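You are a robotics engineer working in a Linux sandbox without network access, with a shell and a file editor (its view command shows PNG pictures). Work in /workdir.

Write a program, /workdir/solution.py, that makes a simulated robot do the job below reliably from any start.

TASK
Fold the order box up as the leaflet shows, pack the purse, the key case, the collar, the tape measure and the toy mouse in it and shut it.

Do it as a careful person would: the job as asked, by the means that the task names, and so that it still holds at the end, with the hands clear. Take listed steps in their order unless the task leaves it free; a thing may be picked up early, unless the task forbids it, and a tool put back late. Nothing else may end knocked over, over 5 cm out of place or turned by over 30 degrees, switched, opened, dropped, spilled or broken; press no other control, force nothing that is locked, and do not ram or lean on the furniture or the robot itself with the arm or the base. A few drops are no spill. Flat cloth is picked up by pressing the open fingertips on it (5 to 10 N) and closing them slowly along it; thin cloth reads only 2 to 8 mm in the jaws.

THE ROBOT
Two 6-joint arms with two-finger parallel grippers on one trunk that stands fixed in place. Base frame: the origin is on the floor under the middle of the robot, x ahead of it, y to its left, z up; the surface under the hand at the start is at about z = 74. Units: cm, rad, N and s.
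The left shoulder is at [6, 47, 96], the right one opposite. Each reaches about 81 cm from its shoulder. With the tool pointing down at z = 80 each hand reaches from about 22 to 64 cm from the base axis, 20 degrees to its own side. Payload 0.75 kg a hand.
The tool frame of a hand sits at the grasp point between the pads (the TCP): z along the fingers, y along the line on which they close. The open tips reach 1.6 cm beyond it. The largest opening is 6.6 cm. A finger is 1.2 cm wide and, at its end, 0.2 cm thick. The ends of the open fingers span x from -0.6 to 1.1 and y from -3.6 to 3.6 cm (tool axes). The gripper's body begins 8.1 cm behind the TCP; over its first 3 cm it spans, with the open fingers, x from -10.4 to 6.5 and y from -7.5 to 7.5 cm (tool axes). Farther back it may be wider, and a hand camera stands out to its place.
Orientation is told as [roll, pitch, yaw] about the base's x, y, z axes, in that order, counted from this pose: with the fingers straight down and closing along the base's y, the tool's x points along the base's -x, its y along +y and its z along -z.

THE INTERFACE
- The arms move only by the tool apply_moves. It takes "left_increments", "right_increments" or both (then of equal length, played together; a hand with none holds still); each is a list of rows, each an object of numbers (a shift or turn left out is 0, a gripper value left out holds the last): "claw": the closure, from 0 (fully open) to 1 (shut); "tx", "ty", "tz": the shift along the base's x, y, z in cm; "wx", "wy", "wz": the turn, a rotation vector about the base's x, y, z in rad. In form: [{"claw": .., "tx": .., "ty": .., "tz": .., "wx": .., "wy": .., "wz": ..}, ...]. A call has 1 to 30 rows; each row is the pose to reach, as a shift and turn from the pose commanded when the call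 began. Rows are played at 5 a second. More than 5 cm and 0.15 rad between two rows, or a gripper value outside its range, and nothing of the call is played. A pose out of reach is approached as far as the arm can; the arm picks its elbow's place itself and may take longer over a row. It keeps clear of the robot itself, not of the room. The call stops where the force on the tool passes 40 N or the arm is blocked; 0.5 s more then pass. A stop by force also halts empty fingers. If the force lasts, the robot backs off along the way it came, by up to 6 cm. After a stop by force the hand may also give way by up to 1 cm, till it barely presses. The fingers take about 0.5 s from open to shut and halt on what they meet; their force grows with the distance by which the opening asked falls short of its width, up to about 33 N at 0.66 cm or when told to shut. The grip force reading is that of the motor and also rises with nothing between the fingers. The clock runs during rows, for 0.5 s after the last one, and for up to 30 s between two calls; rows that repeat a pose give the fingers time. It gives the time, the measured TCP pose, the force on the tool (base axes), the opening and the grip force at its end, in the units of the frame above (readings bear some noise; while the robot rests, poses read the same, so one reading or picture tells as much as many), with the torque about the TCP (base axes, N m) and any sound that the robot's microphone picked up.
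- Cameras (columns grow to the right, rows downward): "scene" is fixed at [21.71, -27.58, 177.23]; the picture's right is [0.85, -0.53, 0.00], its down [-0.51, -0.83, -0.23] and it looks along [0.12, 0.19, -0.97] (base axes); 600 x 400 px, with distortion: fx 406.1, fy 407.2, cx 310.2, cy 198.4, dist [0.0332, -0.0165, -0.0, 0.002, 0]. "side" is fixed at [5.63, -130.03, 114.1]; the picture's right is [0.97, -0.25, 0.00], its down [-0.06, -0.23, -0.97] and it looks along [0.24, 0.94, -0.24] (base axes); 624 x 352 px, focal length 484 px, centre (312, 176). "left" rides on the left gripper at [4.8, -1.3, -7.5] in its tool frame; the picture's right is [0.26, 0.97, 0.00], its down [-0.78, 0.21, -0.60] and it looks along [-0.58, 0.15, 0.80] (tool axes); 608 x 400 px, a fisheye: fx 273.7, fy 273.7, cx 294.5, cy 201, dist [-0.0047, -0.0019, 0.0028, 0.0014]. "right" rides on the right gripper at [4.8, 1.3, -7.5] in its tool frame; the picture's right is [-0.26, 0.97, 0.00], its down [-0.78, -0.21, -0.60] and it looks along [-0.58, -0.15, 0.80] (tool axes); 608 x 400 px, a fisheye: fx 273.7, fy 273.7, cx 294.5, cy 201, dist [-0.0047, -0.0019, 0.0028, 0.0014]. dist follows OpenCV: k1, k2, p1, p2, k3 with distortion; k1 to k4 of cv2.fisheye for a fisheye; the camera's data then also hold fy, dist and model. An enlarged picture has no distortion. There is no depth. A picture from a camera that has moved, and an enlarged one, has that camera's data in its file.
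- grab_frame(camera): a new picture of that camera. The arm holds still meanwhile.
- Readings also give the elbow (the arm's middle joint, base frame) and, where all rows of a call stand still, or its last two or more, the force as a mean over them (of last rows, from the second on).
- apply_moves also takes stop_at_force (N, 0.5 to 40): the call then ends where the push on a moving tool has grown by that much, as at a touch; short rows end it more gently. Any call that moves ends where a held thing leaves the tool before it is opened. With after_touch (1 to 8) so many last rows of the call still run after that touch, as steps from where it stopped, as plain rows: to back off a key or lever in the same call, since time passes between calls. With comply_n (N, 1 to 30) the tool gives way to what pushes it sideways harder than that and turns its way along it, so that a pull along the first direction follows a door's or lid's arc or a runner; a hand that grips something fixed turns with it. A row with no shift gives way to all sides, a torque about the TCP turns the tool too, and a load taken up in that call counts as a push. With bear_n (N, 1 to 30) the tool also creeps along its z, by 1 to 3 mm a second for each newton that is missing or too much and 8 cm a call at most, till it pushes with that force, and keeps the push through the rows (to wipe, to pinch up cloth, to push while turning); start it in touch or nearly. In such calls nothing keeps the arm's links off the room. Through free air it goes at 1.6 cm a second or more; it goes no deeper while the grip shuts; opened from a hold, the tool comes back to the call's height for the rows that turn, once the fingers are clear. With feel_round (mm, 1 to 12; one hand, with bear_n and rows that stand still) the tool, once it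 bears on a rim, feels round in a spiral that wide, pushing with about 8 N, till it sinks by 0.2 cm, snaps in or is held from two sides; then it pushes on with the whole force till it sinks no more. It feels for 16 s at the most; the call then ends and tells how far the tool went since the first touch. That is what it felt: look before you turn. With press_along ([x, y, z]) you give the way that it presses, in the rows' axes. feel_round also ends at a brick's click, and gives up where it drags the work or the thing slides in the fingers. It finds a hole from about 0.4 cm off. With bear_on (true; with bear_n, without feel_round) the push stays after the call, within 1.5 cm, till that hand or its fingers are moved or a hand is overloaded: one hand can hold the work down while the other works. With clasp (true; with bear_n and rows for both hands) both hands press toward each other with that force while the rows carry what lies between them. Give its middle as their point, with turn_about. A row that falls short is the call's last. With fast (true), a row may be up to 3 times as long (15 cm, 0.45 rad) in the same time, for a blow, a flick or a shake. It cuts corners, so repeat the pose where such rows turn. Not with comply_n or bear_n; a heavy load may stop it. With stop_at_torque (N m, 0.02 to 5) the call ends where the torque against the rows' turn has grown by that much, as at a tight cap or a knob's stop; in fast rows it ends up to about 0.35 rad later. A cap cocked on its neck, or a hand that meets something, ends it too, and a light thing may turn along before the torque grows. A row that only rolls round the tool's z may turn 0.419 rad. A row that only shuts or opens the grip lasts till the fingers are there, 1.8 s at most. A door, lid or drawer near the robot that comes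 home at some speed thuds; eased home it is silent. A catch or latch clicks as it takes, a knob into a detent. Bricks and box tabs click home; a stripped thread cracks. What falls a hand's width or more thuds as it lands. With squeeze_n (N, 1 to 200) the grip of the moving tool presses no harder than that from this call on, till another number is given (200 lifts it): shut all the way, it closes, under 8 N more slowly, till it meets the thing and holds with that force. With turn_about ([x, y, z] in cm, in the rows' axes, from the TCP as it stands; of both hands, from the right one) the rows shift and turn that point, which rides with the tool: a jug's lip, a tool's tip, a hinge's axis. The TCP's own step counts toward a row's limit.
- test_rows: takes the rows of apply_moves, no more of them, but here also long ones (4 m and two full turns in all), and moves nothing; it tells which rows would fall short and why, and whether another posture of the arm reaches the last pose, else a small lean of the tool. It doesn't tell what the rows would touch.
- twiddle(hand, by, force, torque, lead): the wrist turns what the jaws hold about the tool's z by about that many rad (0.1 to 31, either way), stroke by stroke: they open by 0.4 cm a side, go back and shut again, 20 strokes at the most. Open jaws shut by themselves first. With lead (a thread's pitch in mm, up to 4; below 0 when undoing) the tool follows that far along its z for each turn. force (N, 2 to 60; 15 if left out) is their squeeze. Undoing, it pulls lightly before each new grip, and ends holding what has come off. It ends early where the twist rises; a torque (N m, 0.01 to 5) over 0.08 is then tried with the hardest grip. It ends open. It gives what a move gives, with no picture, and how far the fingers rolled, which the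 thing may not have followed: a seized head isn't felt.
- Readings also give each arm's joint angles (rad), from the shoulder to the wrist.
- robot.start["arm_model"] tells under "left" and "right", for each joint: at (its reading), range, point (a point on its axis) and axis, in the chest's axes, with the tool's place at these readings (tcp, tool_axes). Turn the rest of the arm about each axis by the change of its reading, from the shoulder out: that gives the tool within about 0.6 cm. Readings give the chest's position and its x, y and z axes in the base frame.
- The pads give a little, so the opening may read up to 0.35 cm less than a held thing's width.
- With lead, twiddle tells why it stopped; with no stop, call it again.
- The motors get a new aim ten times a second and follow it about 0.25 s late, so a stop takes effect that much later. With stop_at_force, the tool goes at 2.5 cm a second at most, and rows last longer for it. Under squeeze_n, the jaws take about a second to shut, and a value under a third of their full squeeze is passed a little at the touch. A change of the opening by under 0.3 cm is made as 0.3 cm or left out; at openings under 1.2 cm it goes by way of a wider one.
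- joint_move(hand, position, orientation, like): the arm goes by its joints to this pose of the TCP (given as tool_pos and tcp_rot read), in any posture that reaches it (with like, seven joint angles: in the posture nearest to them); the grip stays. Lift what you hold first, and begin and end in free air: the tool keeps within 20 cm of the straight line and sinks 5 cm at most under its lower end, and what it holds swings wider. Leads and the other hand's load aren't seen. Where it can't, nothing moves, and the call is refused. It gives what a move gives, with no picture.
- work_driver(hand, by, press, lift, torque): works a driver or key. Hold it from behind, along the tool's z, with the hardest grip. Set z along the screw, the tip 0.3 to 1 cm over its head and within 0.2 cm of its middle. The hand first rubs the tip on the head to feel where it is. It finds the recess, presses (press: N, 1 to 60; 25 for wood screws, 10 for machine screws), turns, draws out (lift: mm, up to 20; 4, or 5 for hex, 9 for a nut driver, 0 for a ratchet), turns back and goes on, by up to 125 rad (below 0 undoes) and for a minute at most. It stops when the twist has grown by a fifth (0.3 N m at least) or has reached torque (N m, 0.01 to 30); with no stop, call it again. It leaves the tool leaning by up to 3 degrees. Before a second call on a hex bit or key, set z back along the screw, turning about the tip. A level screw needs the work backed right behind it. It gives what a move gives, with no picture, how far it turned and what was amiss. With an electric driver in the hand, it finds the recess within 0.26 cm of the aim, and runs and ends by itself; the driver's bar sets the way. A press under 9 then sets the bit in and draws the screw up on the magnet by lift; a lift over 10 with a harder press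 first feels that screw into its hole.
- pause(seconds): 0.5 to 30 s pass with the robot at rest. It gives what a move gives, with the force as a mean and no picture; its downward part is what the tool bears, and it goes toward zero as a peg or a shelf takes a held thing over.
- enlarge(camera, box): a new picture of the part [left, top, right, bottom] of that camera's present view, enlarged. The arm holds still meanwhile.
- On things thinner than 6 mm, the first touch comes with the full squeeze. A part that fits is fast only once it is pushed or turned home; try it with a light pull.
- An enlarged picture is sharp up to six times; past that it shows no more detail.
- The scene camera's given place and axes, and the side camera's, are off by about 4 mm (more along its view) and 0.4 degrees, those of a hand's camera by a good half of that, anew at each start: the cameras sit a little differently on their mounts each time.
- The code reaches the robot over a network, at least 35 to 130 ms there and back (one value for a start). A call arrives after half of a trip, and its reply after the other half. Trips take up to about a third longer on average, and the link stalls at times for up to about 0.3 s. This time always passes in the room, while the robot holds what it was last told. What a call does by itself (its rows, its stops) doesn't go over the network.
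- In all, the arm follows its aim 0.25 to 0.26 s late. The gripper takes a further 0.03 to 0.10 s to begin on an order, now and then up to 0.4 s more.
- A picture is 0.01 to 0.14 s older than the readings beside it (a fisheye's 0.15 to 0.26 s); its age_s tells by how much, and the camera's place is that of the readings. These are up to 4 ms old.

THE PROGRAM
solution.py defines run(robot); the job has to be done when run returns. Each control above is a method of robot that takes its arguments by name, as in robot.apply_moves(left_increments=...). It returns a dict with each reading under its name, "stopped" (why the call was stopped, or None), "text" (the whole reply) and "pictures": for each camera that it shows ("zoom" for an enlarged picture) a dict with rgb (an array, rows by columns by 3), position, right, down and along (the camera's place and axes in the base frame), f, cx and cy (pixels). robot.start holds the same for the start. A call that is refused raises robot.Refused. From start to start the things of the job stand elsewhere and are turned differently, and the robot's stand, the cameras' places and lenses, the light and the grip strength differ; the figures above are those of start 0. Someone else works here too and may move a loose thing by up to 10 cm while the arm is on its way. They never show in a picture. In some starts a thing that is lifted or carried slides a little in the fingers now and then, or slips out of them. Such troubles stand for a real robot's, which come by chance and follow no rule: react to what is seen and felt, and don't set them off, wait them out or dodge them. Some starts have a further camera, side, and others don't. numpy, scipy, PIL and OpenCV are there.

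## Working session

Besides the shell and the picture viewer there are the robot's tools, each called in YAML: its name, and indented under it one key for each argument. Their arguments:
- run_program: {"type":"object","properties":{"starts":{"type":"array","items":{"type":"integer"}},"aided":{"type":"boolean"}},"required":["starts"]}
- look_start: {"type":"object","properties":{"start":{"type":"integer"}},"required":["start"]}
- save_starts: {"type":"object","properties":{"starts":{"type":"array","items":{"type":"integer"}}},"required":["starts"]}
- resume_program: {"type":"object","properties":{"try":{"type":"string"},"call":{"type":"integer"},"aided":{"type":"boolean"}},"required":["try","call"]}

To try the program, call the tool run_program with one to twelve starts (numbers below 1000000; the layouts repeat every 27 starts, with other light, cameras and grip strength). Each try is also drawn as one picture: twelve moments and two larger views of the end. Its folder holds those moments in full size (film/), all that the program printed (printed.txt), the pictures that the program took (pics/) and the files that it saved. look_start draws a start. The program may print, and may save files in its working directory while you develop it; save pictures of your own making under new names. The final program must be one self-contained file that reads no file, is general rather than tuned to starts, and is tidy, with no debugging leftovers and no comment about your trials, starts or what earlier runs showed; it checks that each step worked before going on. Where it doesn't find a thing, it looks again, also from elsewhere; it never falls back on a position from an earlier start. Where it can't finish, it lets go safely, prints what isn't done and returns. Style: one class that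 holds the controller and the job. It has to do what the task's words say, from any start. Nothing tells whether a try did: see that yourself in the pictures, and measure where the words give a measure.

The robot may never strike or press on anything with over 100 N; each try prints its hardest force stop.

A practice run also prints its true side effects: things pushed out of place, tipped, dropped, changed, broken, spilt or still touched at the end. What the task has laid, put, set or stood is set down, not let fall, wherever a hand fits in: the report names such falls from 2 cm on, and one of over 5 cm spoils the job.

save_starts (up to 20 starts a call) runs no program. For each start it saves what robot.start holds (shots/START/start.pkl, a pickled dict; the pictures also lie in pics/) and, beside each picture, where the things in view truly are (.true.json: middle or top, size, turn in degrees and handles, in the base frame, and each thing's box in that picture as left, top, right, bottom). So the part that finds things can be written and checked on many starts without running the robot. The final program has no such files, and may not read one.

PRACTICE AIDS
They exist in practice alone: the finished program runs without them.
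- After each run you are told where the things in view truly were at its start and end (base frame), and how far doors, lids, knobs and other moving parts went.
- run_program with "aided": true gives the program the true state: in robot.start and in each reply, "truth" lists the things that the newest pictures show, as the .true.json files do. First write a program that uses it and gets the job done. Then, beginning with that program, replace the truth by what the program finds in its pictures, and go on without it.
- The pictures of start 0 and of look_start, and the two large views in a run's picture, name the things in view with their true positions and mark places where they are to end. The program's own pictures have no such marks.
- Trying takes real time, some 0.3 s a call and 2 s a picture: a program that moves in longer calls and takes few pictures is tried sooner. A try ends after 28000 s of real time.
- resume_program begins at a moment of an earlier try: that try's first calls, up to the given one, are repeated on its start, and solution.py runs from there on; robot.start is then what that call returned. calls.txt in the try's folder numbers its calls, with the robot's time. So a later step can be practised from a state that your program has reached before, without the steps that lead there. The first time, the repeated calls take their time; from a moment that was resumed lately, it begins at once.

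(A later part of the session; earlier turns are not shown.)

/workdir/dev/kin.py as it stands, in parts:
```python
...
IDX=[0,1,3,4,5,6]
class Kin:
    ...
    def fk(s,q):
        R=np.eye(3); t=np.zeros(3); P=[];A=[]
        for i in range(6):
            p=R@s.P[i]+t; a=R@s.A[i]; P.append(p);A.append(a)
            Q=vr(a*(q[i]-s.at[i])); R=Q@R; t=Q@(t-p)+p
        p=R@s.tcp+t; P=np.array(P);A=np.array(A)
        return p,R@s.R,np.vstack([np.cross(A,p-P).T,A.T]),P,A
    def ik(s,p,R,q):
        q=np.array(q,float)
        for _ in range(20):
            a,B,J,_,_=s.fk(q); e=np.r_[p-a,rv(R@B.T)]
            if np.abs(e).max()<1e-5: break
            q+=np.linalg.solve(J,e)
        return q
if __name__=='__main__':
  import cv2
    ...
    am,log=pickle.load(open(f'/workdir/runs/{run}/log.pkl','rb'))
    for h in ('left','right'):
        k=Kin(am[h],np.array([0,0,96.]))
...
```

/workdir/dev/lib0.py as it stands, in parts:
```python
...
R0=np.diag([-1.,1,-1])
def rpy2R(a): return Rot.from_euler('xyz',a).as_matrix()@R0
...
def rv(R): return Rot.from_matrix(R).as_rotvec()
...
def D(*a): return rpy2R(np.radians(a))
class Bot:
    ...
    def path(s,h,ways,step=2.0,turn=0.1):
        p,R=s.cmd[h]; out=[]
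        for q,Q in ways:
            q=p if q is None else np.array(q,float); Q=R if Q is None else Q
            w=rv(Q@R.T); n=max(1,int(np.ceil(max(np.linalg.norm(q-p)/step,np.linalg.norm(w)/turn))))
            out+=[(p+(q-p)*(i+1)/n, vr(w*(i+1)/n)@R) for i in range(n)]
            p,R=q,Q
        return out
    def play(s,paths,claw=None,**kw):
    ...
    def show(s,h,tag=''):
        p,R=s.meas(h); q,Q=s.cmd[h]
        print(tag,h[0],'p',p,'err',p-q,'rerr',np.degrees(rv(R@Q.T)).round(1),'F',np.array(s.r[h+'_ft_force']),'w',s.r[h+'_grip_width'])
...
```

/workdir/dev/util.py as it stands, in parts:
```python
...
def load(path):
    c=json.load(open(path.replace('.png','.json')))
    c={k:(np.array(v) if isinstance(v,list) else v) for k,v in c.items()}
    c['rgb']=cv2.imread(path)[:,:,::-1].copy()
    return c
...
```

View /workdir/dev/v.png

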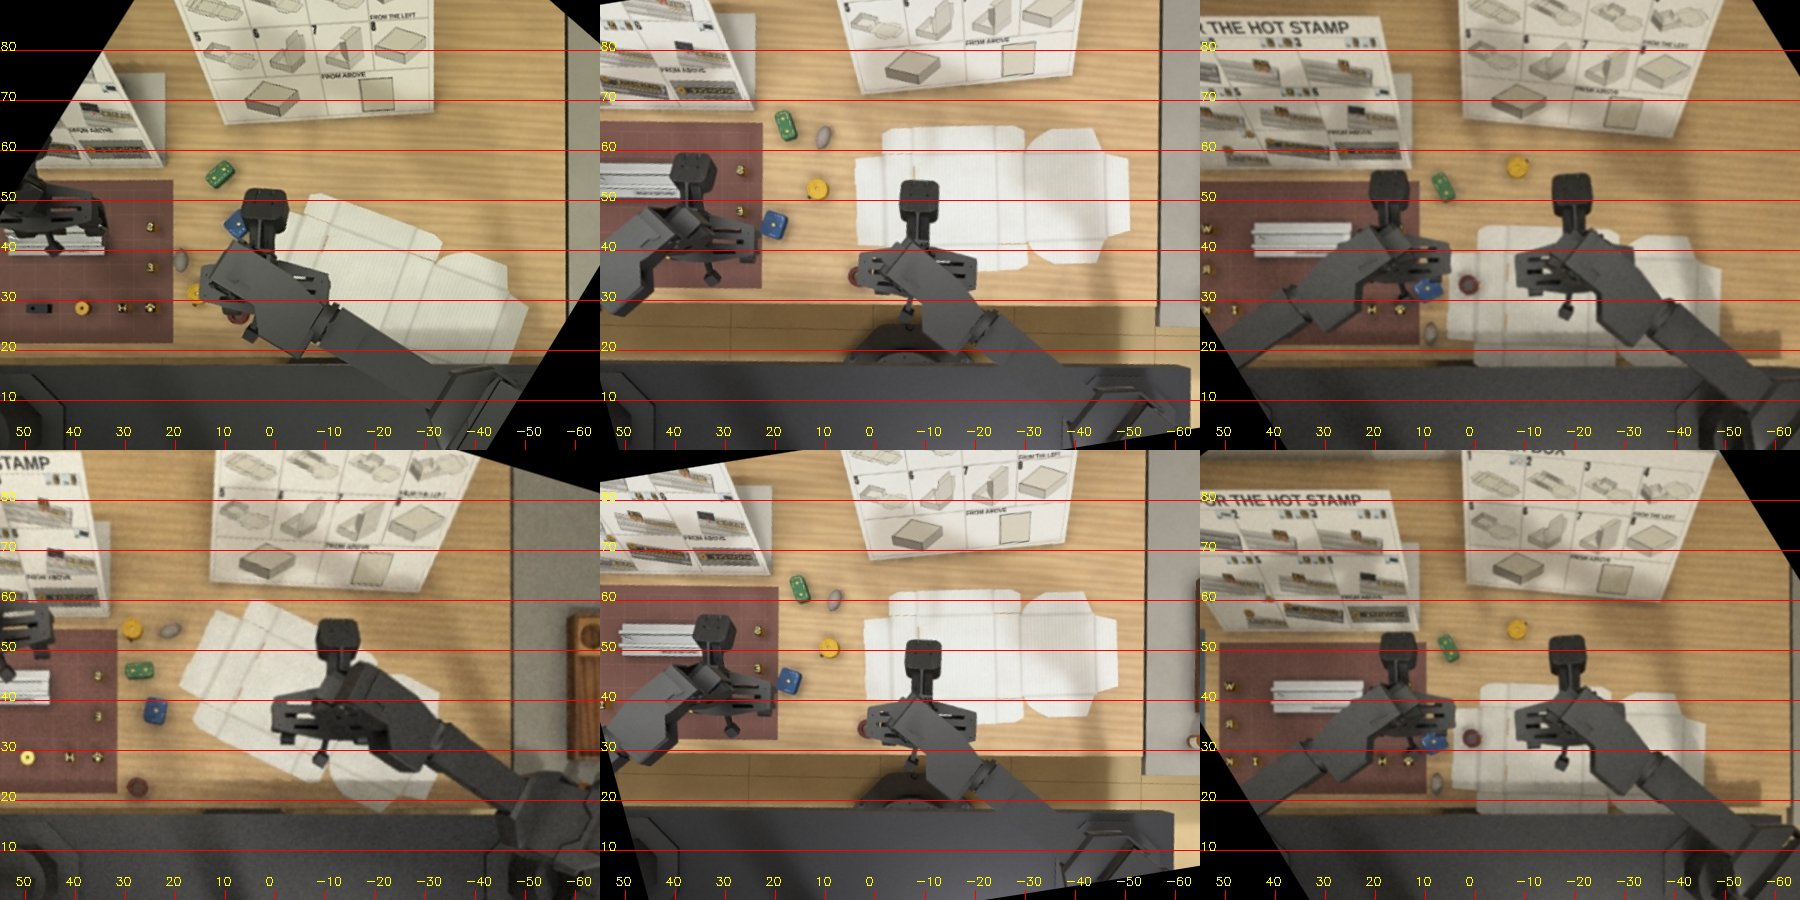

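```bash
cd /workdir; sed -i "s/    for h in ('left','right'):\$/    log=log[:77]\n    for h in ('left','right'):/" dev/kin.py; python3 dev/kin.py | grep -v 'fk err' | cut -c1-150
```

```text
 j 0 66 coef mrad [-2.439 -2.063] res sd 5.157302467473182 med 4.017032585135368 g 0.0 0.0 range -0.014 0.01
 j 1 61 coef mrad [-39.985   1.688  51.79  -21.703] res sd 10.566324233066778 med 4.630040766009421 g 0.44 1.04 range -0.027 0.035
 j 2 71 coef mrad [  1.561   3.346  18.795 -31.169] res sd 7.0627886069273735 med 4.06638771359283 g 0.27 0.47 range -0.016 0.033
 j 3 73 coef mrad [   0.276  -11.606 -309.695  211.808] res sd 30.92000917389411 med 9.310686800610934 g -0.05 0.04 range -0.159 0.075
 j 4 73 coef mrad [   4.291    2.516 -248.582 -181.879] res sd 9.435132940995322 med 5.697158752410431 g -0.05 0.06 range -0.023 0.033
 j 5 72 coef mrad [ 1.936 -2.961] res sd 32.29470234538572 med 9.470465155865536 g 0.0 0.0 range -0.079 0.165
 j 0 71 coef mrad [-3.637 -2.513] res sd 4.994972762772621 med 3.783183976301025 g 0.0 0.0 range -0.016 0.009
 j 1 61 coef mrad [-28.139  -1.442  31.083 -16.733] res sd 11.863330484788115 med 6.7886732133311325 g 0.42 1.03 range -0.035 0.031
 j 2 67 coef mrad [-26.615  10.798 106.288 -51.178] res sd 8.395313685553838 med 5.595154931068748 g 0.3 0.44 range -0.014 0.044
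 j 3 74 coef mrad [   4.419   13.743 -138.547 -360.212] res sd 19.956684327889786 med 7.8409288558857515 g -0.06 0.02 range -0.075 0.064
 j 4 73 coef mrad [   3.943   -2.657 -171.243    2.496] res sd 14.41342436794762 med 12.918550681579578 g -0.05 0.07 range -0.026 0.036
 j 5 74 coef mrad [-1.57   1.461] res sd 22.160234567263494 med 6.794814114277514 g 0.0 0.0 range -0.066 0.076
 j 0 68 coef mrad [-1.811 -1.726] res sd 4.607176789970104 med 4.195826012299752 g 0.0 0.0 range -0.01 0.009
 j 1 60 coef mrad [-33.823   4.828  48.111 -27.065] res sd 9.808032859574404 med 3.899379327146006 g 0.43 1.04 range -0.022 0.037
 j 2 71 coef mrad [  3.209   8.894  19.695 -43.848] res sd 6.146686664806525 med 4.062332063162276 g 0.27 0.47 range -0.013 0.038
 j 3 74 coef mrad [  -3.717  -11.081 -388.716  232.648] res sd 28.138970478194143 med 9.66847667291057 g -0.05 0.04 range -0.108 0.071
 j 4 74 coef mrad [  -1.904   -1.405 -197.674 -102.655] res sd 8.40830348270268 med 4.6835024103767555 g -0.05 0.06 range -0.021 0.028
 j 5 76 coef mrad [ 3.71  -3.262] res sd 29.927543800745063 med 10.536763587064971 g 0.0 0.0 range -0.067 0.115
 j 0 74 coef mrad [-6.305 -2.05 ] res sd 6.606127232577739 med 4.995183435041371 g 0.0 0.0 range -0.023 0.012
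 j 1 58 coef mrad [-27.37    0.243  18.938 -17.174] res sd 12.826423188451038 med 9.010883370177222 g 0.42 1.02 range -0.045 0.02
 j 2 69 coef mrad [-55.633  19.131 184.456 -69.957] res sd 9.846804494034084 med 5.984496619989937 g 0.3 0.44 range -0.017 0.052
 j 3 74 coef mrad [   9.928   18.493  -32.514 -450.602] res sd 26.331609218192195 med 10.022424072614225 g -0.06 0.02 range -0.084 0.112
 j 4 73 coef mrad [   9.304   -2.856 -288.067  -17.437] res sd 19.28677121520278 med 17.71099042550903 g -0.05 0.07 range -0.033 0.05
 j 5 73 coef mrad [-3.491  3.015] res sd 29.91388922420615 med 9.198649876304753 g 0.0 0.0 range -0.111 0.089
```

View /workdir/dev/v.png

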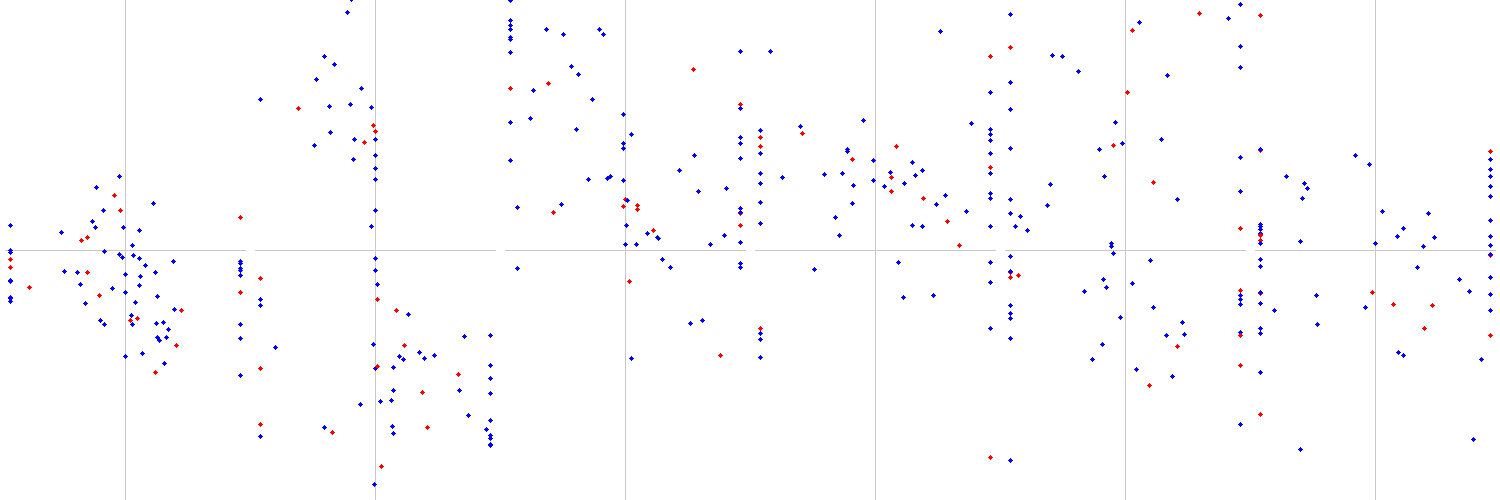

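```bash
cd /workdir; cat > dev/kin2.py <<'EOF'
import sys; sys.path.insert(0,'/workdir/dev')
from kin import *
from scipy.optimize import least_squares
import cv2
im=np.full((800,1500,3),255,np.uint8)
for ri,run in enumerate(('007_start25','007_start4')):
    am,log=pickle.load(open(f'/workdir/runs/{run}/log.pkl','rb')); log=log[:77]
    for h in ('left','right'):
        k=Kin(am[h],np.array([0,0,96.]))
        Q=np.array([np.array(l['r'][h+'_joint angles'])[IDX] for l in log])
        R_init=log[0]['cmd'][h][1]
        F=[k.fk(q) for q in Q]; Js=np.array([f[2] for f in F])
        # cartesian error measured-commanded, assuming that the first command is exactly upright
        E=np.array([np.r_[np.array(l['r'][h+'_tool_pos'])-l['cmd'][h][0], rv(rpy2R(l['r'][h+'_tcp_rot'])@(l['cmd'][h][1]@R_init.T@R0).T)] for l in log])
        tau=np.array([J.T@np.r_[np.array(l['r'][h+'_ft_force'])/100,l['r'][h+'_torque']] for J,l in zip(Js,log)])
        G=[]
        for p,R,J,P,A in F:
            pts=[(P[1]+P[2])/2,(P[2]+P[4])/2,(P[4]+p)/2]
            G.append([sum(m*np.cross(c-P[j],[0,0,-1])@A[j]*(j<=lim) for c,m,lim in zip(pts,(0.8,0.9,1.0),(1,2,4)))/100 for j in range(6)])
        G=np.array(G)
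        def res(x,full=False):
            D_=np.linalg.solve(Js,(E-np.r_[x[:3],0,0,0])[...,None])[...,0]
            pred=tau*x[3:9]+G*x[9:15]+x[15:21]
            return D_ if full else ((D_-pred)[1:]*[3,3,3,1,1,1]).ravel()
        s=least_squares(res,np.zeros(21),loss='soft_l1',f_scale=0.005); x=s.x
        print(run,h,'off',x[:3],'kp',(1/x[3:9]).round(1),'g',(x[9:15]*1000).round(1),'c',(x[15:21]*1000).round(1),'\n  res',(res(x).reshape(-1,6).std(0)/[3,3,3,1,1,1]*1000).round(1), 'start rot',log[0]['r'][h+'_tcp_rot'])
        D_=res(x,True); dq=np.diff(Q,axis=0)
        for j in range(6):
            ok=np.abs(dq[:,j])>0.003; sg=np.sign(dq[ok,j]); g=G[1:][ok,j]
            X=np.c_[np.ones(ok.sum()),sg,g,sg*np.abs(g)]
            if j in(0,5): X=X[:,:2]
            c=least_squares(lambda c:X@c-D_[1:][ok,j],np.zeros(X.shape[1]),loss='cauchy',f_scale=0.002).x; r=D_[1:][ok,j]-X@c
            print('   j',j,'coef',(c*1000).round(1),'med',(np.median(np.abs(r))*1000).round(1),end='')
            if ri==0:
                x0=125+250*j; y0=200+400*(h=='right'); cv2.line(im,(x0,0),(x0,800),(200,200,200)); cv2.line(im,(x0-120,y0),(x0+120,y0),(200,200,200))
                for i,(a,b_) in enumerate(zip(dq[:,j],D_[1:,j])): cv2.circle(im,(int(x0+np.clip(a*1000,-115,115)),int(y0-b_*5000)),2,(0,0,255) if i%4==0 else (255,0,0),-1)
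        print()
cv2.imwrite('/workdir/dev/v.png',im)
EOF
python3 dev/kin2.py
```

```text
007_start25 left off [0.05  0.029 0.59 ] kp [  545.4 -8558.1   384.3   383.4  -637.9    90.8] g [620.7  16.5 -13.1 -37.5  31.   63.1] c [ -0.  -11.5   9.6   3.3  -0.4  -1.7] 
  res [ 3.5 16.2  5.  22.8  5.7 23.1] start rot [0.008, 0.009, -0.002]
   j 0 coef [ 0.5 -3.1] med 2.0   j 1 coef [-9.2 -7.9  8.  12.6] med 3.2   j 2 coef [ 11.7  -4.  -16.  -13.2] med 2.8   j 3 coef [  2.   -3.7 -51.6 -10.3] med 5.0   j 4 coef [-0.5 -4.6  4.2  5. ] med 2.2   j 5 coef [-1.9 -1. ] med 5.0
007_start25 right off [-0.083  0.037  0.469] kp [ 1234.7   414.8   405.9  -325.4 -1122.3    58.1] g [-1501.2    -4.9    40.2     7.6    -7.2   196.5] c [ -2.    2.2 -11.1   0.3   3.6   0.8] 
  res [ 3.9 16.7  4.4  9.2  7.1 10.3] start rot [-0.011, 0.007, 0.0]
   j 0 coef [-1.8 -2.7] med 1.4   j 1 coef [  1.  -19.3  -9.4  25.4] med 4.1   j 2 coef [-13.1   0.1  51.1 -24.2] med 3.1   j 3 coef [ -0.3  -1.3 -42.6  -3.4] med 4.3   j 4 coef [ 1.1 -5.8 -2.8 38.3] med 4.4   j 5 coef [ 2.  -0.7] med 4.8
007_start4 left off [-0.077 -0.051  0.539] kp [  602.3 94033.5   373.    708.7  -513.3    45.1] g [-6656.6     6.9    31.2   -90.5    53.9  1408.5] c [-1.8 -0.9 -7.2 -1.1 -3.7 -1.9] 
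  res [ 3.1 16.2  4.1 18.7  5.8 19.4] start rot [0.007, 0.009, -0.002]
   j 0 coef [-1.2 -2.9] med 1.7   j 1 coef [-8.7  3.1 16.3 -6.6] med 2.2   j 2 coef [ -4.   -0.6  24.  -19.5] med 2.8   j 3 coef [  -1.2   -5.  -100.1   57. ] med 3.8   j 4 coef [-4.6 -6.6 -6.7 40.2] med 2.3   j 5 coef [-2.3 -2.7] med 4.4
007_start4 right off [-0.201 -0.124  0.73 ] kp [ 782.6  110.7  436.2 -239.  -773.6  -34.6] g [7433.4   -1.5   50.3   34.   -28.   553.4] c [ -2.2   2.9 -16.9   5.2   3.3  -0.4] 
  res [ 3.8 14.7  5.3 15.5 10.  16.9] start rot [-0.011, 0.007, 0.0]
   j 0 coef [-1.7 -3. ] med 1.6   j 1 coef [  9.  -27.9 -20.   36.1] med 4.7   j 2 coef [-19.1   9.7  62.8 -43.1] med 4.3   j 3 coef [ 5.4 -4.5 34.3 52.4] med 3.3   j 4 coef [ -1.5  -1.5 -28.4 -94.9] med 5.0   j 5 coef [ 0.5 -1.6] med 4.7
```

View /workdir/dev/v.png

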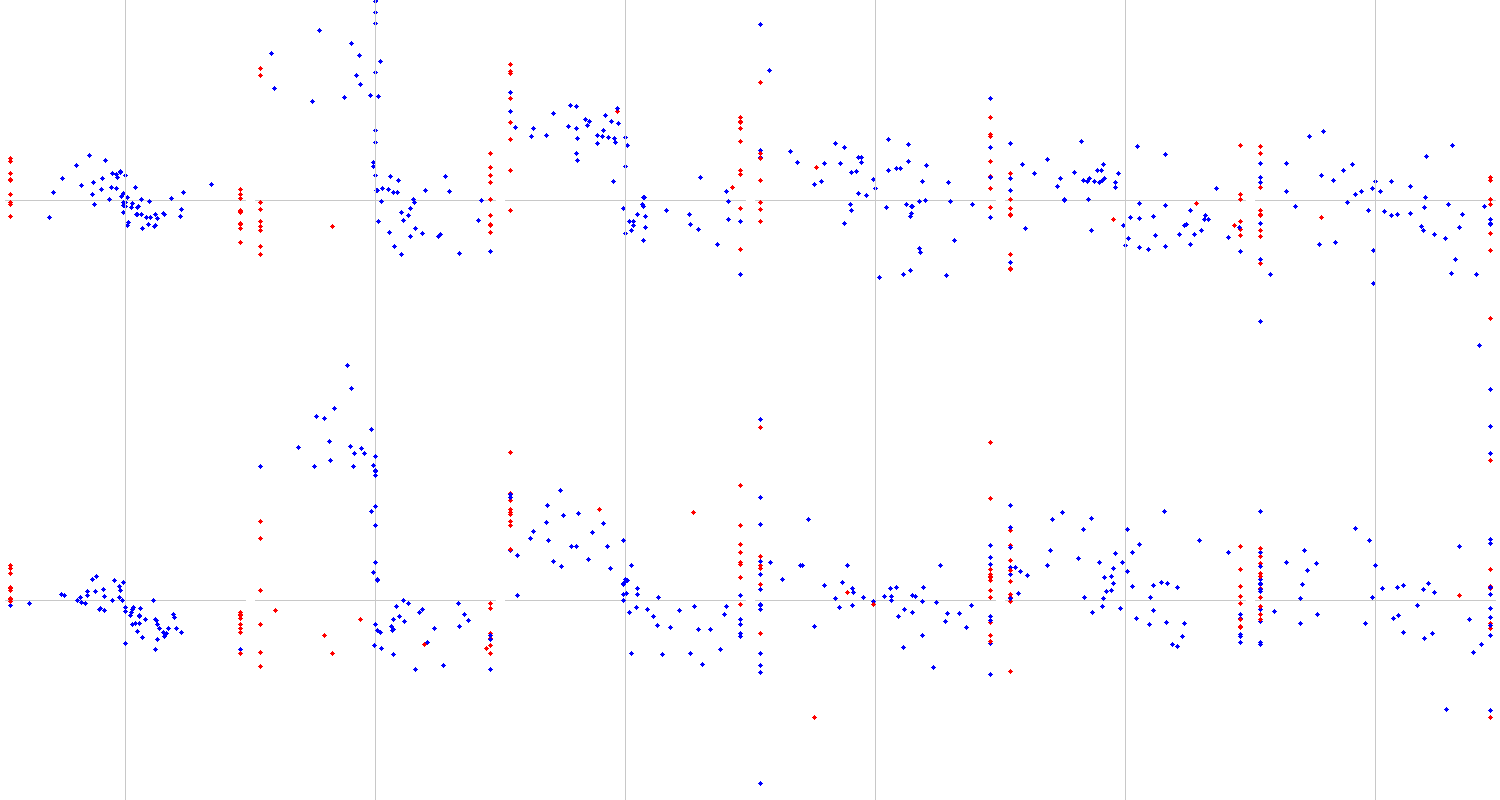

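```bash
cd /workdir; python3 - <<'EOF'
s=open('dev/kin.py').read()
open('dev/kinc.py','w').write(s[s.index('IDX='):s.index("if __name__")])
EOF
cat > dev/e3.py <<'EOF'
import pickle
def run(robot):
    b=Bot(robot); rng=np.random.default_rng(2); log=[]
    K={h:Kin(robot.start['arm_model'][h],np.array([0,0,96.])) for h in ('left','right')}
    for h,p in (('left',[35,25,100]),('right',[35,-25,100])):
        b.r=robot.joint_move(hand=h,position=p,orientation=[0,0,0]); b.cmd[h]=(np.array(p,float),R0); b.show(h)
    q=lambda h:np.array(b.r[h+'_joint angles'])[IDX]
    qc={h:K[h].ik(*b.cmd[h],q(h)) for h in K}
    def to(T,n,kind):
        P={h:[K[h].fk(qc[h]+(T[h]-qc[h])*(i+1)/n)[:2] for i in range(n)] for h in T}
        b.play(P)
        if 'reach' in b.r['text']: print(b.r['text'][-300:])
        for h in T: log.append((h,kind,T[h].copy(),q(h),np.sign(T[h]-qc[h]),b.r[h+'_ft_force'],b.r[h+'_torque'])); qc[h]=T[h].copy()
    for x,y,z,tilt,pitch in ((35,25,92,0,0),(30,35,88,0,0),(40,18,86,0,0),(45,14,86,10,-10),(35,14,86,25,0),(42,14,88,40,-20),(35,14,86,45,15),(28,14,90,10,10),(48,20,90,10,-10)):
        T={h:K[h].ik(np.array([x,sg*y,z]),D(-sg*tilt,pitch,0),qc[h]) for h,sg in (('left',1),('right',-1))}
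        to(T,20,'far')
        s=rng.choice([-1,1],6)
        for a,n,kind in ((0.06,4,'a'),(0,4,'b'),(-0.01,2,'c'),(-0.02,2,'c'),(0.04,12,'slow'),(0.05,1,'c')):
            to({h:T[h]+a*s for h in T},n,kind)
        b.r=robot.pause(seconds=2); 
        for h in T: log.append((h,'pause',qc[h].copy(),q(h),s,b.r[h+'_ft_force'],b.r[h+'_torque']))
    pickle.dump((robot.start['arm_model'],log),open('log.pkl','wb'))
EOF
cat dev/lib0.py dev/kinc.py dev/e3.py > solution.py
```

```text
(no output)
```

run_program:
  starts: [25]

```text
start 25: the program ran to its end; ended at 144 s after 74 calls; force stops 0; side effects: none; picture: runs/008_start25/film.png
truly, at the start (base frame, cm): order box middle [49.9, -16.8, 74.1], turned -178.0 degrees; purse middle [44.3, 18.8, 74.9], turned -19.0 degrees; order box inside top [49.9, -17.0, 74.2], turned -178.0 degrees; key case middle [63.9, 16.6, 74.9], turned 19.0 degrees; collar middle [34.3, 2.0, 74.8], turned -112.0 degrees; tape measure middle [51.3, 10.4, 74.8], turned 132.0 degrees; toy mouse middle [61.8, 9.3, 74.9], turned 161.0 degrees; brass paw type middle [38.8, 25.0, 75.1], turned -90.0 degrees; brass e type middle [46.8, 25.0, 75.1], turned -90.0 degrees; brass h type middle [38.8, 30.5, 75.1], turned -90.0 degrees; brass s type middle [54.8, 25.0, 75.1], turned -90.0 degrees; order box right side middle [38.1, -17.3, 74.1], turned to 0.0 degrees (shut 90.0, open 0.0); order box right front ear middle [37.8, -6.1, 74.1], turned to -0.0 degrees (shut 90.0, open 0.0); thumb nut middle [38.8, 39.0, 74.8], turned -90.0 degrees; order box inner wall middle [49.3, 0.2, 74.1], turned to -0.0 degrees (shut 90.0, open 0.0); order box wall top middle [49.4, -2.7, 74.1], turned to -0.0 degrees (shut 90.0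, open 0.0)
truly, at the end (base frame, cm): order box middle [49.9, -16.8, 74.1], turned -178.0 degrees; purse middle [44.3, 18.8, 74.9], turned -19.0 degrees; order box inside top [49.9, -17.0, 74.2], turned -178.0 degrees; key case middle [63.9, 16.6, 74.9], turned 19.0 degrees; collar middle [34.3, 2.0, 74.8], turned -112.0 degrees; tape measure middle [51.3, 10.4, 74.8], turned 132.0 degrees; toy mouse middle [61.8, 9.3, 74.9], turned 161.0 degrees; brass e type middle [46.8, 25.0, 75.1], turned -90.0 degrees; order box right side middle [38.1, -17.3, 74.1], turned to 0.0 degrees (shut 90.0, open 0.0); brass paw type middle [38.8, 25.0, 75.1], turned -90.0 degrees; brass s type middle [54.8, 25.0, 75.1], turned -90.0 degrees; order box back wall middle [50.3, -28.0, 74.1], turned to -0.0 degrees (shut 90.0, open 0.0); order box front wall middle [49.5, -5.7, 74.1], turned to -0.0 degrees (shut 90.0, open 0.0); order box right back ear middle [38.6, -28.4, 74.1], turned to 0.0 degrees (shut 90.0, open 0.0); brass h type middle [38.8, 30.5, 75.1], turned -90.0 degrees; order box right front ear middle [37.8, -6.1, 74.1], turned to -0.0 degrees (shut 90.0, open 0.0)
truly, parts that move: order box right side turns from 90 (shut) to 0 (open) degrees: 0 at the start, 0 to 0 on the way, 0 at the end; order box right front ear turns from 90 (shut) to 0 (open) degrees: -0 at the start, -0 to -0 on the way, -0 at the end; order box inner wall turns from 90 (shut) to 0 (open) degrees: -0 at the start, -0 to -0 on the way, -0 at the end; order box wall top turns from 90 (shut) to 0 (open) degrees: -0 at the start, -0 to -0 on the way, -0 at the end; order box right back ear turns from 90 (shut) to 0 (open) degrees: 0 at the start, 0 to 0 on the way, 0 at the end; order box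 back wall turns from 90 (shut) to 0 (open) degrees: -0 at the start, -0 to -0 on the way, -0 at the end; order box right lid wing turns from 90 (shut) to 0 (open) degrees: 0 at the start, 0 to 0 on the way, 0 at the end; order box lid turns from 90 (shut) to 0 (open) degrees: 0 at the start, 0 to 0 on the way, 0 at the end
 l p [35.18 24.69 98.85] err [ 0.18 -0.31 -1.15] rerr [0.8 1.4 0.1] F [ 9.2 -8.2  1.1] w 6.59
 r p [ 35.11 -24.8   98.78] err [ 0.11  0.2  -1.22] rerr [-1.1  1.5 -0.2] F [11.7  8.8  2.4] w 6.59
```

```bash
cd /workdir; python3 - <<'EOF'
import sys; sys.path.insert(0,'dev')
from kin import *
am,log=pickle.load(open(f'/workdir/runs/008_start25/log.pkl','rb'))
k=Kin(am['right'],np.array([0,0,96.]))
for h,kind,qc,q,s,F,T in log[:80]:
    if h=='right':
        J=k.fk(q)[2]; tau=J.T@np.r_[np.array(F)/100,T]
        print(f'{kind:6s}',' '.join(f"{'+' if a>0 else '-'}{e*1000:5.0f} " for a,e in zip(s,q-qc)),tau.round(2), q.round(2) if kind=='far' else '')
EOF
```

```text
far    +    0  +   -0  +   -0  +    1  -    0  -    5  [ 0.21 -1.57 -1.7   0.03 -0.14 -0.03] [0.65 0.12 1.91 0.   1.12 0.65]
a      +   -6  -   36  -   15  -    5  -    4  +   -8  [-0.17  2.61  1.93  0.1   0.29  0.05] 
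b      -    4  +    2  +   -4  +   -4  +   -4  -    8  [ 0.22 -1.6  -1.68  0.04 -0.52 -0.02] 
c      -    5  +    4  +   -5  +   -6  +   -3  -    4  [ 0.37 -1.67 -1.74  0.09 -0.54 -0.01] 
c      -    3  +   -3  +    1  +   -2  +   -5  -   -1  [ 0.4  -1.8  -1.79  0.17 -0.48  0.02] 
slow   +   -3  -   40  -   12  -    1  -    7  +   -4  [-0.13  2.84  2.15  0.    0.34 -0.03] 
c      +   -4  -   36  -   17  -   -2  -    3  +    0  [-0.38  2.45  1.76 -0.07  0.26 -0.01] 
pause  +   -3  -   34  -   15  -   -2  -    1  +    2  [0.05 2.08 1.16 0.13 0.03 0.01] 
far    -    7  -   26  +   -2  +   -6  -    1  -   10  [ 0.4  -0.19 -3.97  0.14 -2.19 -0.01] [ 0.47 -0.07  2.32 -0.    0.91  0.47]
a      -    4  -   25  -   16  +   -5  +   -5  +   -3  [ 0.4   2.28  2.    0.01 -0.33 -0.1 ] 
b      +   -1  +    1  +   -4  -    1  -    1  -    1  [-0.07 -1.21 -1.43  0.08 -0.14  0.06] 
c      +   -3  +    2  +   -3  -    4  -    4  -    3  [-0.31 -1.28 -1.39 -0.1   0.06  0.06] 
c      +   -1  +   -1  +   -1  -    0  -   -3  -    6  [-0.52 -1.33 -1.61 -0.2  -0.06  0.07] 
slow   -    2  -   26  -   14  +   -4  +   -2  +    0  [ 0.32  1.96  1.72  0.   -0.27 -0.1 ] 
c      -    3  -   25  -   15  +   -2  +   -2  +   -3  [ 0.14  2.28  2.18 -0.1  -0.16 -0.07] 
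pause  -    1  -   23  -   10  +   -2  +    0  +   -3  [ 0.4   2.03  1.41  0.06 -0.46 -0.05] 
far    +   -4  +    0  -   17  -    6  +   -4  +   -3  [-0.37  0.64  4.15 -0.09  2.42  0.01] [0.7  0.45 1.64 0.01 1.06 0.7 ]
a      +   -0  -   43  +   -3  -    3  +   -5  -    9  [ 0.16 -0.4  -4.4   0.05 -3.08  0.04] 
b      -    4  +    4  -   13  +  -10  -    6  +    4  [ 0.19  1.28  4.68 -0.03  2.94 -0.06] 
c      -    4  +    6  -   13  +   -2  -    4  +   -5  [ 0.74  0.84  4.67  0.11  3.09 -0.09] 
c      -    5  +    8  -    7  +   -5  -   10  +   -1  [ 0.32  1.18  4.71 -0.02  3.01 -0.07] 
slow   +   -2  -   42  +   -1  -    2  +   -6  -    7  [-0.3  -0.13 -4.03 -0.12 -2.96  0.06] 
c      +   -0  -   42  +   -4  -    0  +   -4  -    5  [ 0.27  0.   -4.43  0.08 -3.29  0.02] 
pause  +   -0  -   40  +   -2  -    0  +   -2  -    1  [ 0.04  0.12 -3.85 -0.1  -2.92  0.01] 
far    -    3  +    4  -   14  +   -3  -    7  +    1  [ 0.51  0.35  4.14  0.01  2.87 -0.05] [0.7  0.51 1.57 0.03 0.85 0.66]
a      -    2  +    5  -   16  +   -7  -    6  -    5  [ 0.67  0.54  3.94  0.    2.56 -0.04] 
b      +   -4  -   48  +   -6  -    2  +    2  +   -1  [ 0.08  0.93 -3.48  0.13 -2.79  0.02] 
c      +   -5  -   42  +    4  -    7  +   -6  +   -7  [-0.43  0.04 -4.34 -0.01 -3.04  0.02] 
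c      +   -4  -   45  +   -1  -    1  +   -4  +   -3  [-0.41  0.23 -4.3  -0.05 -3.16  0.02] 
slow   -    3  +    8  -   10  +   -3  -    9  -    4  [ 0.62  1.03  4.44  0.02  2.73 -0.03] 
c      -    1  +    6  -   15  +    1  -    5  -    2  [ 0.48  0.42  4.28 -0.03  2.97 -0.03] 
pause  -   -1  +    6  -   11  +    3  -    3  -   -0  [ 0.41  0.57  3.74 -0.07  2.49 -0.07] 
far    +   -1  -   35  +   -1  +   -6  -    2  -    6  [-1.08  0.23 -4.04  0.26 -2.31 -0.03] [0.7  0.34 1.94 0.54 0.68 0.32]
a      +   -4  -   36  +   -3  +   -5  +   -7  -    3  [-1.01  0.67 -3.2   0.14 -2.34 -0.08] 
b      -    0  +    2  -   15  -    3  -    4  +   -8  [ 0.93  0.91  3.88 -0.27  2.19  0.05] 
c      -    5  +    4  -   11  -   -5  -    5  +    1  [ 1.06  0.27  4.   -0.27  2.49  0.01] 
c      -    1  +    6  -    9  -    3  -    6  +   -4  [ 0.97  1.    4.53 -0.37  2.53  0.04] 
slow   +   -3  -   36  +   -4  +   -8  +   -3  -   11  [-1.41  0.57 -3.89  0.14 -2.71 -0.07] 
c      +   -1  -   36  +   -2  +   -7  +   -1  -    5  [-1.24  0.59 -3.38  0.13 -2.45 -0.05] 
pause  +    1  -   34  +   -0  +   -6  +   -1  -    3  [-0.75  0.84 -2.9   0.22 -2.16 -0.02] 
```

```bash
cd /workdir; python3 - <<'EOF'
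import sys; sys.path.insert(0,'dev')
from kin import *
am,log=pickle.load(open(f'/workdir/runs/008_start25/log.pkl','rb'))
for hh in ('left','right'):
  k=Kin(am[hh],np.array([0,0,96.])); rows=[]
  for h,kind,qc,q,s,F,T in log:
    if h==hh and kind not in('far','pause'):
        p,R,J,P,A=k.fk(q)
        lev=lambda j,c:np.cross(c-P[j],[0,0,-1])@A[j]
        g=[0,(0.35*lev(1,P[2])+0.65*lev(1,P[4])+0.25*lev(1,p))/100,(0.65*lev(2,P[4])+0.25*lev(2,p))/100,lev(3,p)/100,lev(4,p)/100,0]
        rows.append((q-qc,s,g))
  E,S,G=[np.array(a) for a in zip(*rows)]
  for j in range(6):
    o=f'{hh} j{j} g {G[:,j].min():.2f}..{G[:,j].max():.2f}'
    for sg in (1,-1):
        m=S[:,j]==sg; X=np.c_[np.ones(m.sum()),G[m,j]][:,:1+(j not in(0,5))]; c=np.linalg.lstsq(X,E[m,j],rcond=None)[0]
        o+=f'  {sg}: {(c*1000).round(1)} sd {(E[m,j]-X@c).std()*1000:.1f}'
    print(o)
EOF
cat > dev/lib1.py <<'EOF'
import numpy as np, cv2, pickle
from scipy.spatial.transform import Rotation as Rot
np.set_printoptions(precision=2, suppress=True, linewidth=170)
R0=np.diag([-1.,1,-1]); IDX=[0,1,3,4,5,6]; UP=np.array([0,0,1.])
def rpy2R(a): return Rot.from_euler('xyz',a).as_matrix()@R0
def R2rpy(R): return Rot.from_matrix(R@R0).as_euler('xyz')
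def rv(R): return Rot.from_matrix(R).as_rotvec()
def vr(v): return cv2.Rodrigues(np.asarray(v,float))[0]
def D(*a): return rpy2R(np.radians(a))
def unit(v): v=np.asarray(v,float); return v/np.linalg.norm(v)
def tool(z,y):
    z=unit(z); y=np.asarray(y,float); y=unit(y-z*(y@z)); return np.c_[np.cross(y,z),y,z]
TIP=np.array([0.25,0,1.6])
class Arm:
    def __init__(s,name,m,chest):
        s.name=name
        s.at=np.array(m['at'])[IDX]; s.P=np.array(m['point'])[IDX]+chest; s.A=np.array(m['axis'])[IDX]
        s.A/=np.linalg.norm(s.A,axis=1)[:,None]; s.range=np.array(m['range'])[IDX]
        s.tcp=np.array(m['tcp'])+chest; u,_,v=np.linalg.svd(np.array(m['tool_axes']).T); s.R=u@v
        s.trim=np.zeros((2,6))
    def fk(s,q):
        R=np.eye(3); t=np.zeros(3); P=[];A=[]
        for i in range(6):
            p=R@s.P[i]+t; a=R@s.A[i]; P.append(p);A.append(a)
            Q=vr(a*(q[i]-s.at[i])); R=Q@R; t=Q@(t-p)+p
        p=R@s.tcp+t; P=np.array(P);A=np.array(A)
        return p,R@s.R,np.vstack([np.cross(A,p-P).T,A.T]),P,A
    def ik(s,p,R,q):
        q=np.array(q,float); W=np.array([1,1,1,30,30,30.])
        for _ in range(60):
            a,B,J,_,_=s.fk(q); e=np.r_[p-a,rv(R@B.T)]*W
            if np.abs(e).max()<1e-3: break
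            J=J*W[:,None]; d=np.linalg.solve(J.T@J+0.3*np.eye(6),J.T@e); q+=d*min(1,0.3/np.abs(d).max())
        if np.abs(e).max()>0.1 or (q<s.range[:,0]+0.03).any() or (q>s.range[:,1]-0.03).any(): raise RuntimeError(f'{s.name} cannot reach {p} {q} {e}')
        return q
    def lag(s,q,sign):
        p,R,J,P,A=s.fk(q); lev=lambda j,c:np.cross(c-P[j],[0,0,-1])@A[j]
        g=(0.35*lev(1,P[2])+0.65*lev(1,P[4])+0.25*lev(1,p))/100
        plus=np.array([-3,-4+16*g,-2,-4,-4,-3]); minus=np.array([3,5+75*g,14,4,4,3])
        return np.where(sign>0,plus/1000+s.trim[0],minus/1000+s.trim[1])
class Bot:
    def __init__(s,robot,state=None):
        s.robot=robot; s.r=robot.start; s.truth={}; s.note(s.r)
        if state:
            s.__dict__.update(state); s.read(); return
        s.cams={c:{k:(v if k!='rgb' else v.shape) for k,v in p.items()} for c,p in s.r['pictures'].items()}
        s.arms={h:Arm(h,s.r['arm_model'][h],np.array([0,0,96.])) for h in ('left','right')}
        s.read()
        for h,a in s.arms.items():
            p=np.array(s.r[h+'_tool_pos'])+[0,0,1.0]
            s.r=robot.joint_move(hand=h,position=[float(x) for x in p],orientation=[0,0,0]); s.read()
            a.cmd=(p,R0); a.qc=a.ik(p,R0,a.q); a.goal=a.fk(a.q)[:2]; a.sign=np.ones(6)
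        s.ncall=2
    def save(s,tag):
        st={k:v for k,v in s.__dict__.items() if k not in('robot','r','arms')}
        st['arms']={h:dict(a.__dict__) for h,a in s.arms.items()}
        pickle.dump(st,open(f'st_{tag}.pkl','wb')); print('SAVED',tag,'call',s.ncall)
    @staticmethod
    def load(robot,path):
        st=pickle.load(open(path,'rb'))
        for h,d in st['arms'].items():
            a=Arm.__new__(Arm); a.__dict__.update(d); st['arms'][h]=a
        b=Bot.__new__(Bot); b.robot=robot; b.__dict__.update(st); b.r=robot.start
        return b
    def note(s,r):
        for t in r.get('truth',[]): s.truth[t['name']]=t
    def read(s):
        for h,a in s.arms.items(): a.q=np.array(s.r[h+'_joint angles'])[IDX]
    def meas(s,h): return s.arms[h].fk(s.arms[h].q)[:2]
    def tip(s,h,off=TIP): p,R=s.meas(h); return p+R@off
    def path(s,h,ways,step=2.0,turn=0.1,off=TIP):
        p,R=s.arms[h].goal; p=p+R@off; out=[]
        for q,Q in ways:
            q=p if q is None else np.array(q,float); Q=R if Q is None else Q
            w=rv(Q@R.T); n=max(1,int(np.ceil(max(np.linalg.norm(q-p)/step,np.linalg.norm(w)/turn))))
            for i in range(n):
                B=vr(w*(i+1)/n)@R; out.append((p+(q-p)*(i+1)/n-B@off,B))
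            p,R=q,Q
        return out
    def play(s,paths,claw=None,hold=0,**kw):
        plans={}
        for h,v in paths.items():
            a=s.arms[h]; q=a.q; qp=a.q.copy(); qc=a.qc.copy(); plan=[]; sign=a.sign.copy()
            for i,(p,R) in enumerate(v):
                q=a.ik(p,R,q); go=np.abs(q-qp)>0.0015; new=np.where(go,np.sign(q-qp),sign); lag=a.lag(q,new)
                if i==0 and (new!=sign)[1:3].any():
                    plan.append(np.where(new!=sign,qp-lag,qc))
                sign=new; qc=np.where(go,q-lag,qc); qp=np.where(go,q,qp); plan.append(qc)
            a.sign=sign; a.goal=v[-1]; plans[h]=plan
        n=max(len(v) for v in plans.values())+hold
        for i0 in range(0,n,30):
            args={}
            for h,v in plans.items():
                a=s.arms[h]; p,R=a.cmd; rows=[]
                for i in range(i0,min(n,i0+30)):
                    a.qc=v[min(i,len(v)-1)]; q,Q=a.fk(a.qc)[:2]; w=rv(Q@R.T); d=q-p
                    row=dict(tx=d[0],ty=d[1],tz=d[2],wx=w[0],wy=w[1],wz=w[2])
                    if claw is not None: row['claw']=claw
                    rows.append({k:float(x) for k,x in row.items()})
                args[h+'_increments']=rows; a.cmd=(q,Q)
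            s.r=s.robot.apply_moves(**args,**kw); s.read(); s.ncall+=1
            odd=[l for l in s.r['text'].split('\n') if not l.startswith(('left_','right_','chest','time','left joints','right joints'))]
            if odd: print('NOTE',odd)
            if s.r['stopped'] or 'reach' in s.r['text']: raise RuntimeError('stopped')
        return s.r
    def go(s,h,p=None,R=None,claw=None,step=2.0,turn=0.08,off=TIP,**kw):
        return s.play({h:s.path(h,[(p,R)],step,turn,off)},claw,**kw)
    def rel(s,h,d,**kw):
        p,R=s.arms[h].goal; return s.go(h,p+R@TIP+np.array(d,float),**kw)
    def grip(s,h,claw,**kw):
        s.r=s.robot.apply_moves(**{h+'_increments':[{'claw':float(claw)}]},**kw); s.read(); s.ncall+=1
    def err(s,h,off=TIP):
        p,R=s.meas(h); q,Q=s.arms[h].goal; return p+R@off-q-Q@off
    def show(s,h,tag='',off=TIP):
        print(tag,h[0],'tip',s.tip(h,off),'err',s.err(h,off),'F',np.array(s.r[h+'_ft_force']),'w',s.r[h+'_grip_width'])
    def touch(s,h,off=TIP,tol=0.35,step=0.25,n=14):
        for i in range(n):
            s.rel(h,[0,0,-step],step=1)
            if s.err(h,off)[2]>tol: break
        return s.tip(h,off)[2]
    def pic(s,c):
        r=s.robot.grab_frame(camera=c); s.note(r); s.ncall+=1; return r['pictures'][c]
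    def zoom(s,c,box):
        r=s.robot.enlarge(camera=c,box=[int(b) for b in box]); s.note(r); s.ncall+=1; return r['pictures']['zoom']
    def look(s,c,P,half):
        cam=s.cams[c]; d=np.array(P)-cam['position']; z=d@cam['along']
        u=cam['cx']+cam['f']*(d@cam['right'])/z; v=cam['cy']+cam['f']*(d@cam['down'])/z
        w=cam['f']*half/z; H,W=cam['rgb'][:2]; hh=w*H/W
        u=np.clip(u,w,W-w); v=np.clip(v,hh,H-hh)
        return s.zoom(c,[u-w,v-hh,u+w,v+hh])
    def angles(s,tag=''):
        t=s.truth.get('order box',{})
        print(tag,'box',t.get('centre'),t.get('yaw'),t.get('tilt'),{k[10:]:round(v['now']) for k,v in s.truth.items() if 'now' in v and abs(v['now'])>0.5})
    def frame(s):
        t=s.truth['order box']; a=np.radians(t['yaw']-180)
        s.O=np.array(t['centre'][:2]+[74.]); s.B=vr([0,0,a])
    def W(s,u,v,z=0): return s.O+s.B@[u,v,z]
    def V(s,u,v,z=0): return s.B@[u,v,z]
EOF
cat > dev/e4.py <<'EOF'
def run(robot):
    b=Bot(robot); b.frame(); W,V=b.W,b.V
    b.go('right',W(-15.5,-4,16),tool(-UP,V(-1,0)),claw=0,step=3); b.show('right')
    b.go('left',W(3,4,12),tool(V(0,-0.6,-1),V(0,1)),claw=1,step=3); b.show('left')
    b.go('left',W(3,4,1.5),step=1); b.show('left')
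    z=b.touch('left'); b.rel('left',[0,0,-0.6]); b.show('left')
    F=np.array([0.25,3.3,1.6])
    b.go('right',W(-15.8,-4,1.5),off=F,step=1); b.show('right',off=F)
    z=b.touch('right',off=F); b.show('right',off=F)
    b.look('side',W(-12,-4,3),10); b.pic('right'); b.pic('scene'); b.angles()
    b.save('a')
EOF
cat dev/lib1.py dev/e4.py > solution.py
```

```text
left j0 g 0.00..0.00  1: [-1.5] sd 1.9  -1: [2.8] sd 1.4
left j1 g 0.25..0.51  1: [-9.8 29.6] sd 1.9  -1: [ 6.4 75. ] sd 1.7
left j2 g 0.19..0.26  1: [-0.9 -3.5] sd 2.4  -1: [16.  -8.5] sd 2.7
left j3 g -0.10..0.01  1: [-2.9 41.2] sd 3.1  -1: [ 1.9 12.7] sd 4.5
left j4 g -0.08..0.06  1: [-4.5 21. ] sd 2.3  -1: [ 4.1 35.9] sd 3.7
left j5 g 0.00..0.00  1: [-2.] sd 3.4  -1: [2.8] sd 5.2
right j0 g 0.00..0.00  1: [-2.9] sd 1.8  -1: [3.2] sd 1.4
right j1 g 0.25..0.51  1: [-5.5 20.5] sd 2.9  -1: [ 6.1 81.5] sd 2.0
right j2 g 0.19..0.26  1: [-6.3 14.2] sd 2.7  -1: [ 4.2 40.2] sd 2.4
right j3 g -0.10..0.01  1: [-3.7 26.9] sd 2.9  -1: [ 2.5 29.1] sd 2.6
right j4 g -0.08..0.05  1: [-3.1  6.2] sd 2.2  -1: [ 4.5 42.6] sd 2.6
right j5 g 0.00..0.00  1: [-2.8] sd 3.1  -1: [4.] sd 3.7
```

run_program:
  starts: [23]
  aided: true

```text
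start 23: the program ran to its end; ended at 29 s after 21 calls; force stops 0; side effects: order box is still touched; order box right side is still touched; picture: runs/009_start23/film.png
truly, at the start (base frame, cm): order box middle [45.0, -1.7, 74.1], turned -180.0 degrees; purse middle [48.9, 27.1, 74.9], turned 50.0 degrees; order box inside top [45.0, -1.9, 74.2], turned -180.0 degrees; key case middle [32.9, 24.2, 74.9], turned -98.0 degrees; collar middle [24.9, 24.8, 74.8], turned 130.0 degrees; tape measure middle [40.2, 25.7, 74.8], turned 151.0 degrees; toy mouse middle [58.0, 17.0, 74.9], turned 175.0 degrees; brass s type middle [44.8, 35.0, 75.1], turned -90.0 degrees; brass e type middle [36.8, 35.0, 75.1], turned -90.0 degrees; type holder middle [42.8, 54.5, 76.0], turned -90.0 degrees; brass h type middle [28.8, 40.5, 75.1], turned -90.0 degrees; brass paw type middle [28.8, 35.0, 75.1], turned -90.0 degrees; thumb nut middle [28.8, 49.0, 74.8], turned -90.0 degrees; type leaflet middle [66.7, 54.0, 87.3], turned -90.0 degrees; order box right side middle [33.2, -1.7, 74.1], turned to 0.0 degrees (shut 90.0, open 0.0); end stop middle [28.8, 58.2, 74.7], turned -90.0 degrees
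truly, at the end (base frame, cm): order box middle [45.2, -2.2, 74.1], turned 180.0 degrees; purse middle [48.9, 27.1, 74.9], turned 50.0 degrees; order box inside top [45.2, -2.3, 74.2], turned 180.0 degrees; key case middle [32.9, 24.2, 74.9], turned -98.0 degrees; collar middle [24.9, 24.8, 74.8], turned 130.0 degrees; tape measure middle [40.2, 25.7, 74.8], turned 151.0 degrees; toy mouse middle [58.0, 17.0, 74.9], turned 175.0 degrees; order box right side middle [33.4, -2.1, 74.1], turned to 0.1 degrees (shut 90.0, open 0.0); order box front wall middle [45.3, 9.0, 74.1], turned to 0.0 degrees (shut 90.0, open 0.0); order box right back ear middle [33.4, -13.2, 74.1], turned to 0.0 degrees (shut 90.0, open 0.0); order box wall top middle [45.3, 12.0, 74.1], turned to -0.0 degrees (shut 90.0, open 0.0); order box left side middle [57.1, -2.2, 74.1], turned to 0.0 degrees (shut 90.0, open 0.0); order box left front ear middle [57.1, 9.0, 74.1], turned to 0.0 degrees (shut 90.0, open 0.0); order box inner wall middle [45.3, 14.8, 74.1], turned to -0.0 degrees (shut 90.0, open 0.0); order box right front ear middle [33.5, 9.0, 74.1], turned to 0.0 degrees (shut 90.0, open 0.0); order box back wall middle [45.2, -13.3, 74.1], turned to 0.0 degrees (shut 90.0, open 0.0)
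truly, parts that move: order box right side turns from 90 (shut) to 0 (open) degrees: 0 at the start, 0 to 0.1 on the way, 0.1 at the end; order box right back ear turns from 90 (shut) to 0 (open) degrees: 0 at the start, 0 to 0 on the way, 0 at the end; order box right front ear turns from 90 (shut) to 0 (open) degrees: -0 at the start, -0 to -0 on the way, 0 at the end; order box back wall turns from 90 (shut) to 0 (open) degrees: -0 at the start, -0 to -0 on the way, 0 at the end; order box right lid wing turns from 90 (shut) to 0 (open) degrees: 0 at the start, 0 to 0 on the way, 0 at the end; order box front wall turns from 90 (shut) to 0 (open) degrees: -0 at the start, -0 to -0 on the way, 0 at the end; order box wall top turns from 90 (shut) to 0 (open) degrees: -0 at the start, -0 to -0 on the way, -0 at the end; order box left side turns from 90 (shut) to 0 (open) degrees: 0 at the start, 0 to 0 on the way, 0 at the end
 r tip [29.47 -5.66 90.14] err [-0.03  0.04  0.14] F [1.2 2.9 4. ] w 6.6
 l tip [47.86  2.33 85.87] err [-0.14  0.03 -0.13] F [-14.   10.7   1.8] w 0.0
 l tip [48.03  2.32 75.65] err [0.03 0.02 0.15] F [-9.3  8.4  3.8] w 0.0
 l tip [48.28  2.02 75.01] err [ 0.28 -0.28  1.11] F [-12.5  11.1  12.5] w 0.0
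 r tip [29.16 -5.56 75.53] err [-0.04  0.14  0.03] F [ -7.3 -10.6   4.3] w 6.6
 r tip [29.37 -5.67 74.21] err [0.17 0.03 0.46] F [ -8.4 -11.9  10.3] w 6.53
 box [45.2, -2.2, 74.1] 180.0 0 {}
SAVED a call 21
```

```bash
cd /workdir; dev/mont.py 009 3 1; tail -4 runs/009_start23/calls.txt
```

```text
/workdir/runs/009_start23 3
18 28.3 s apply_moves
19 28.5 s enlarge
20 28.6 s grab_frame
21 28.8 s grab_frame
```

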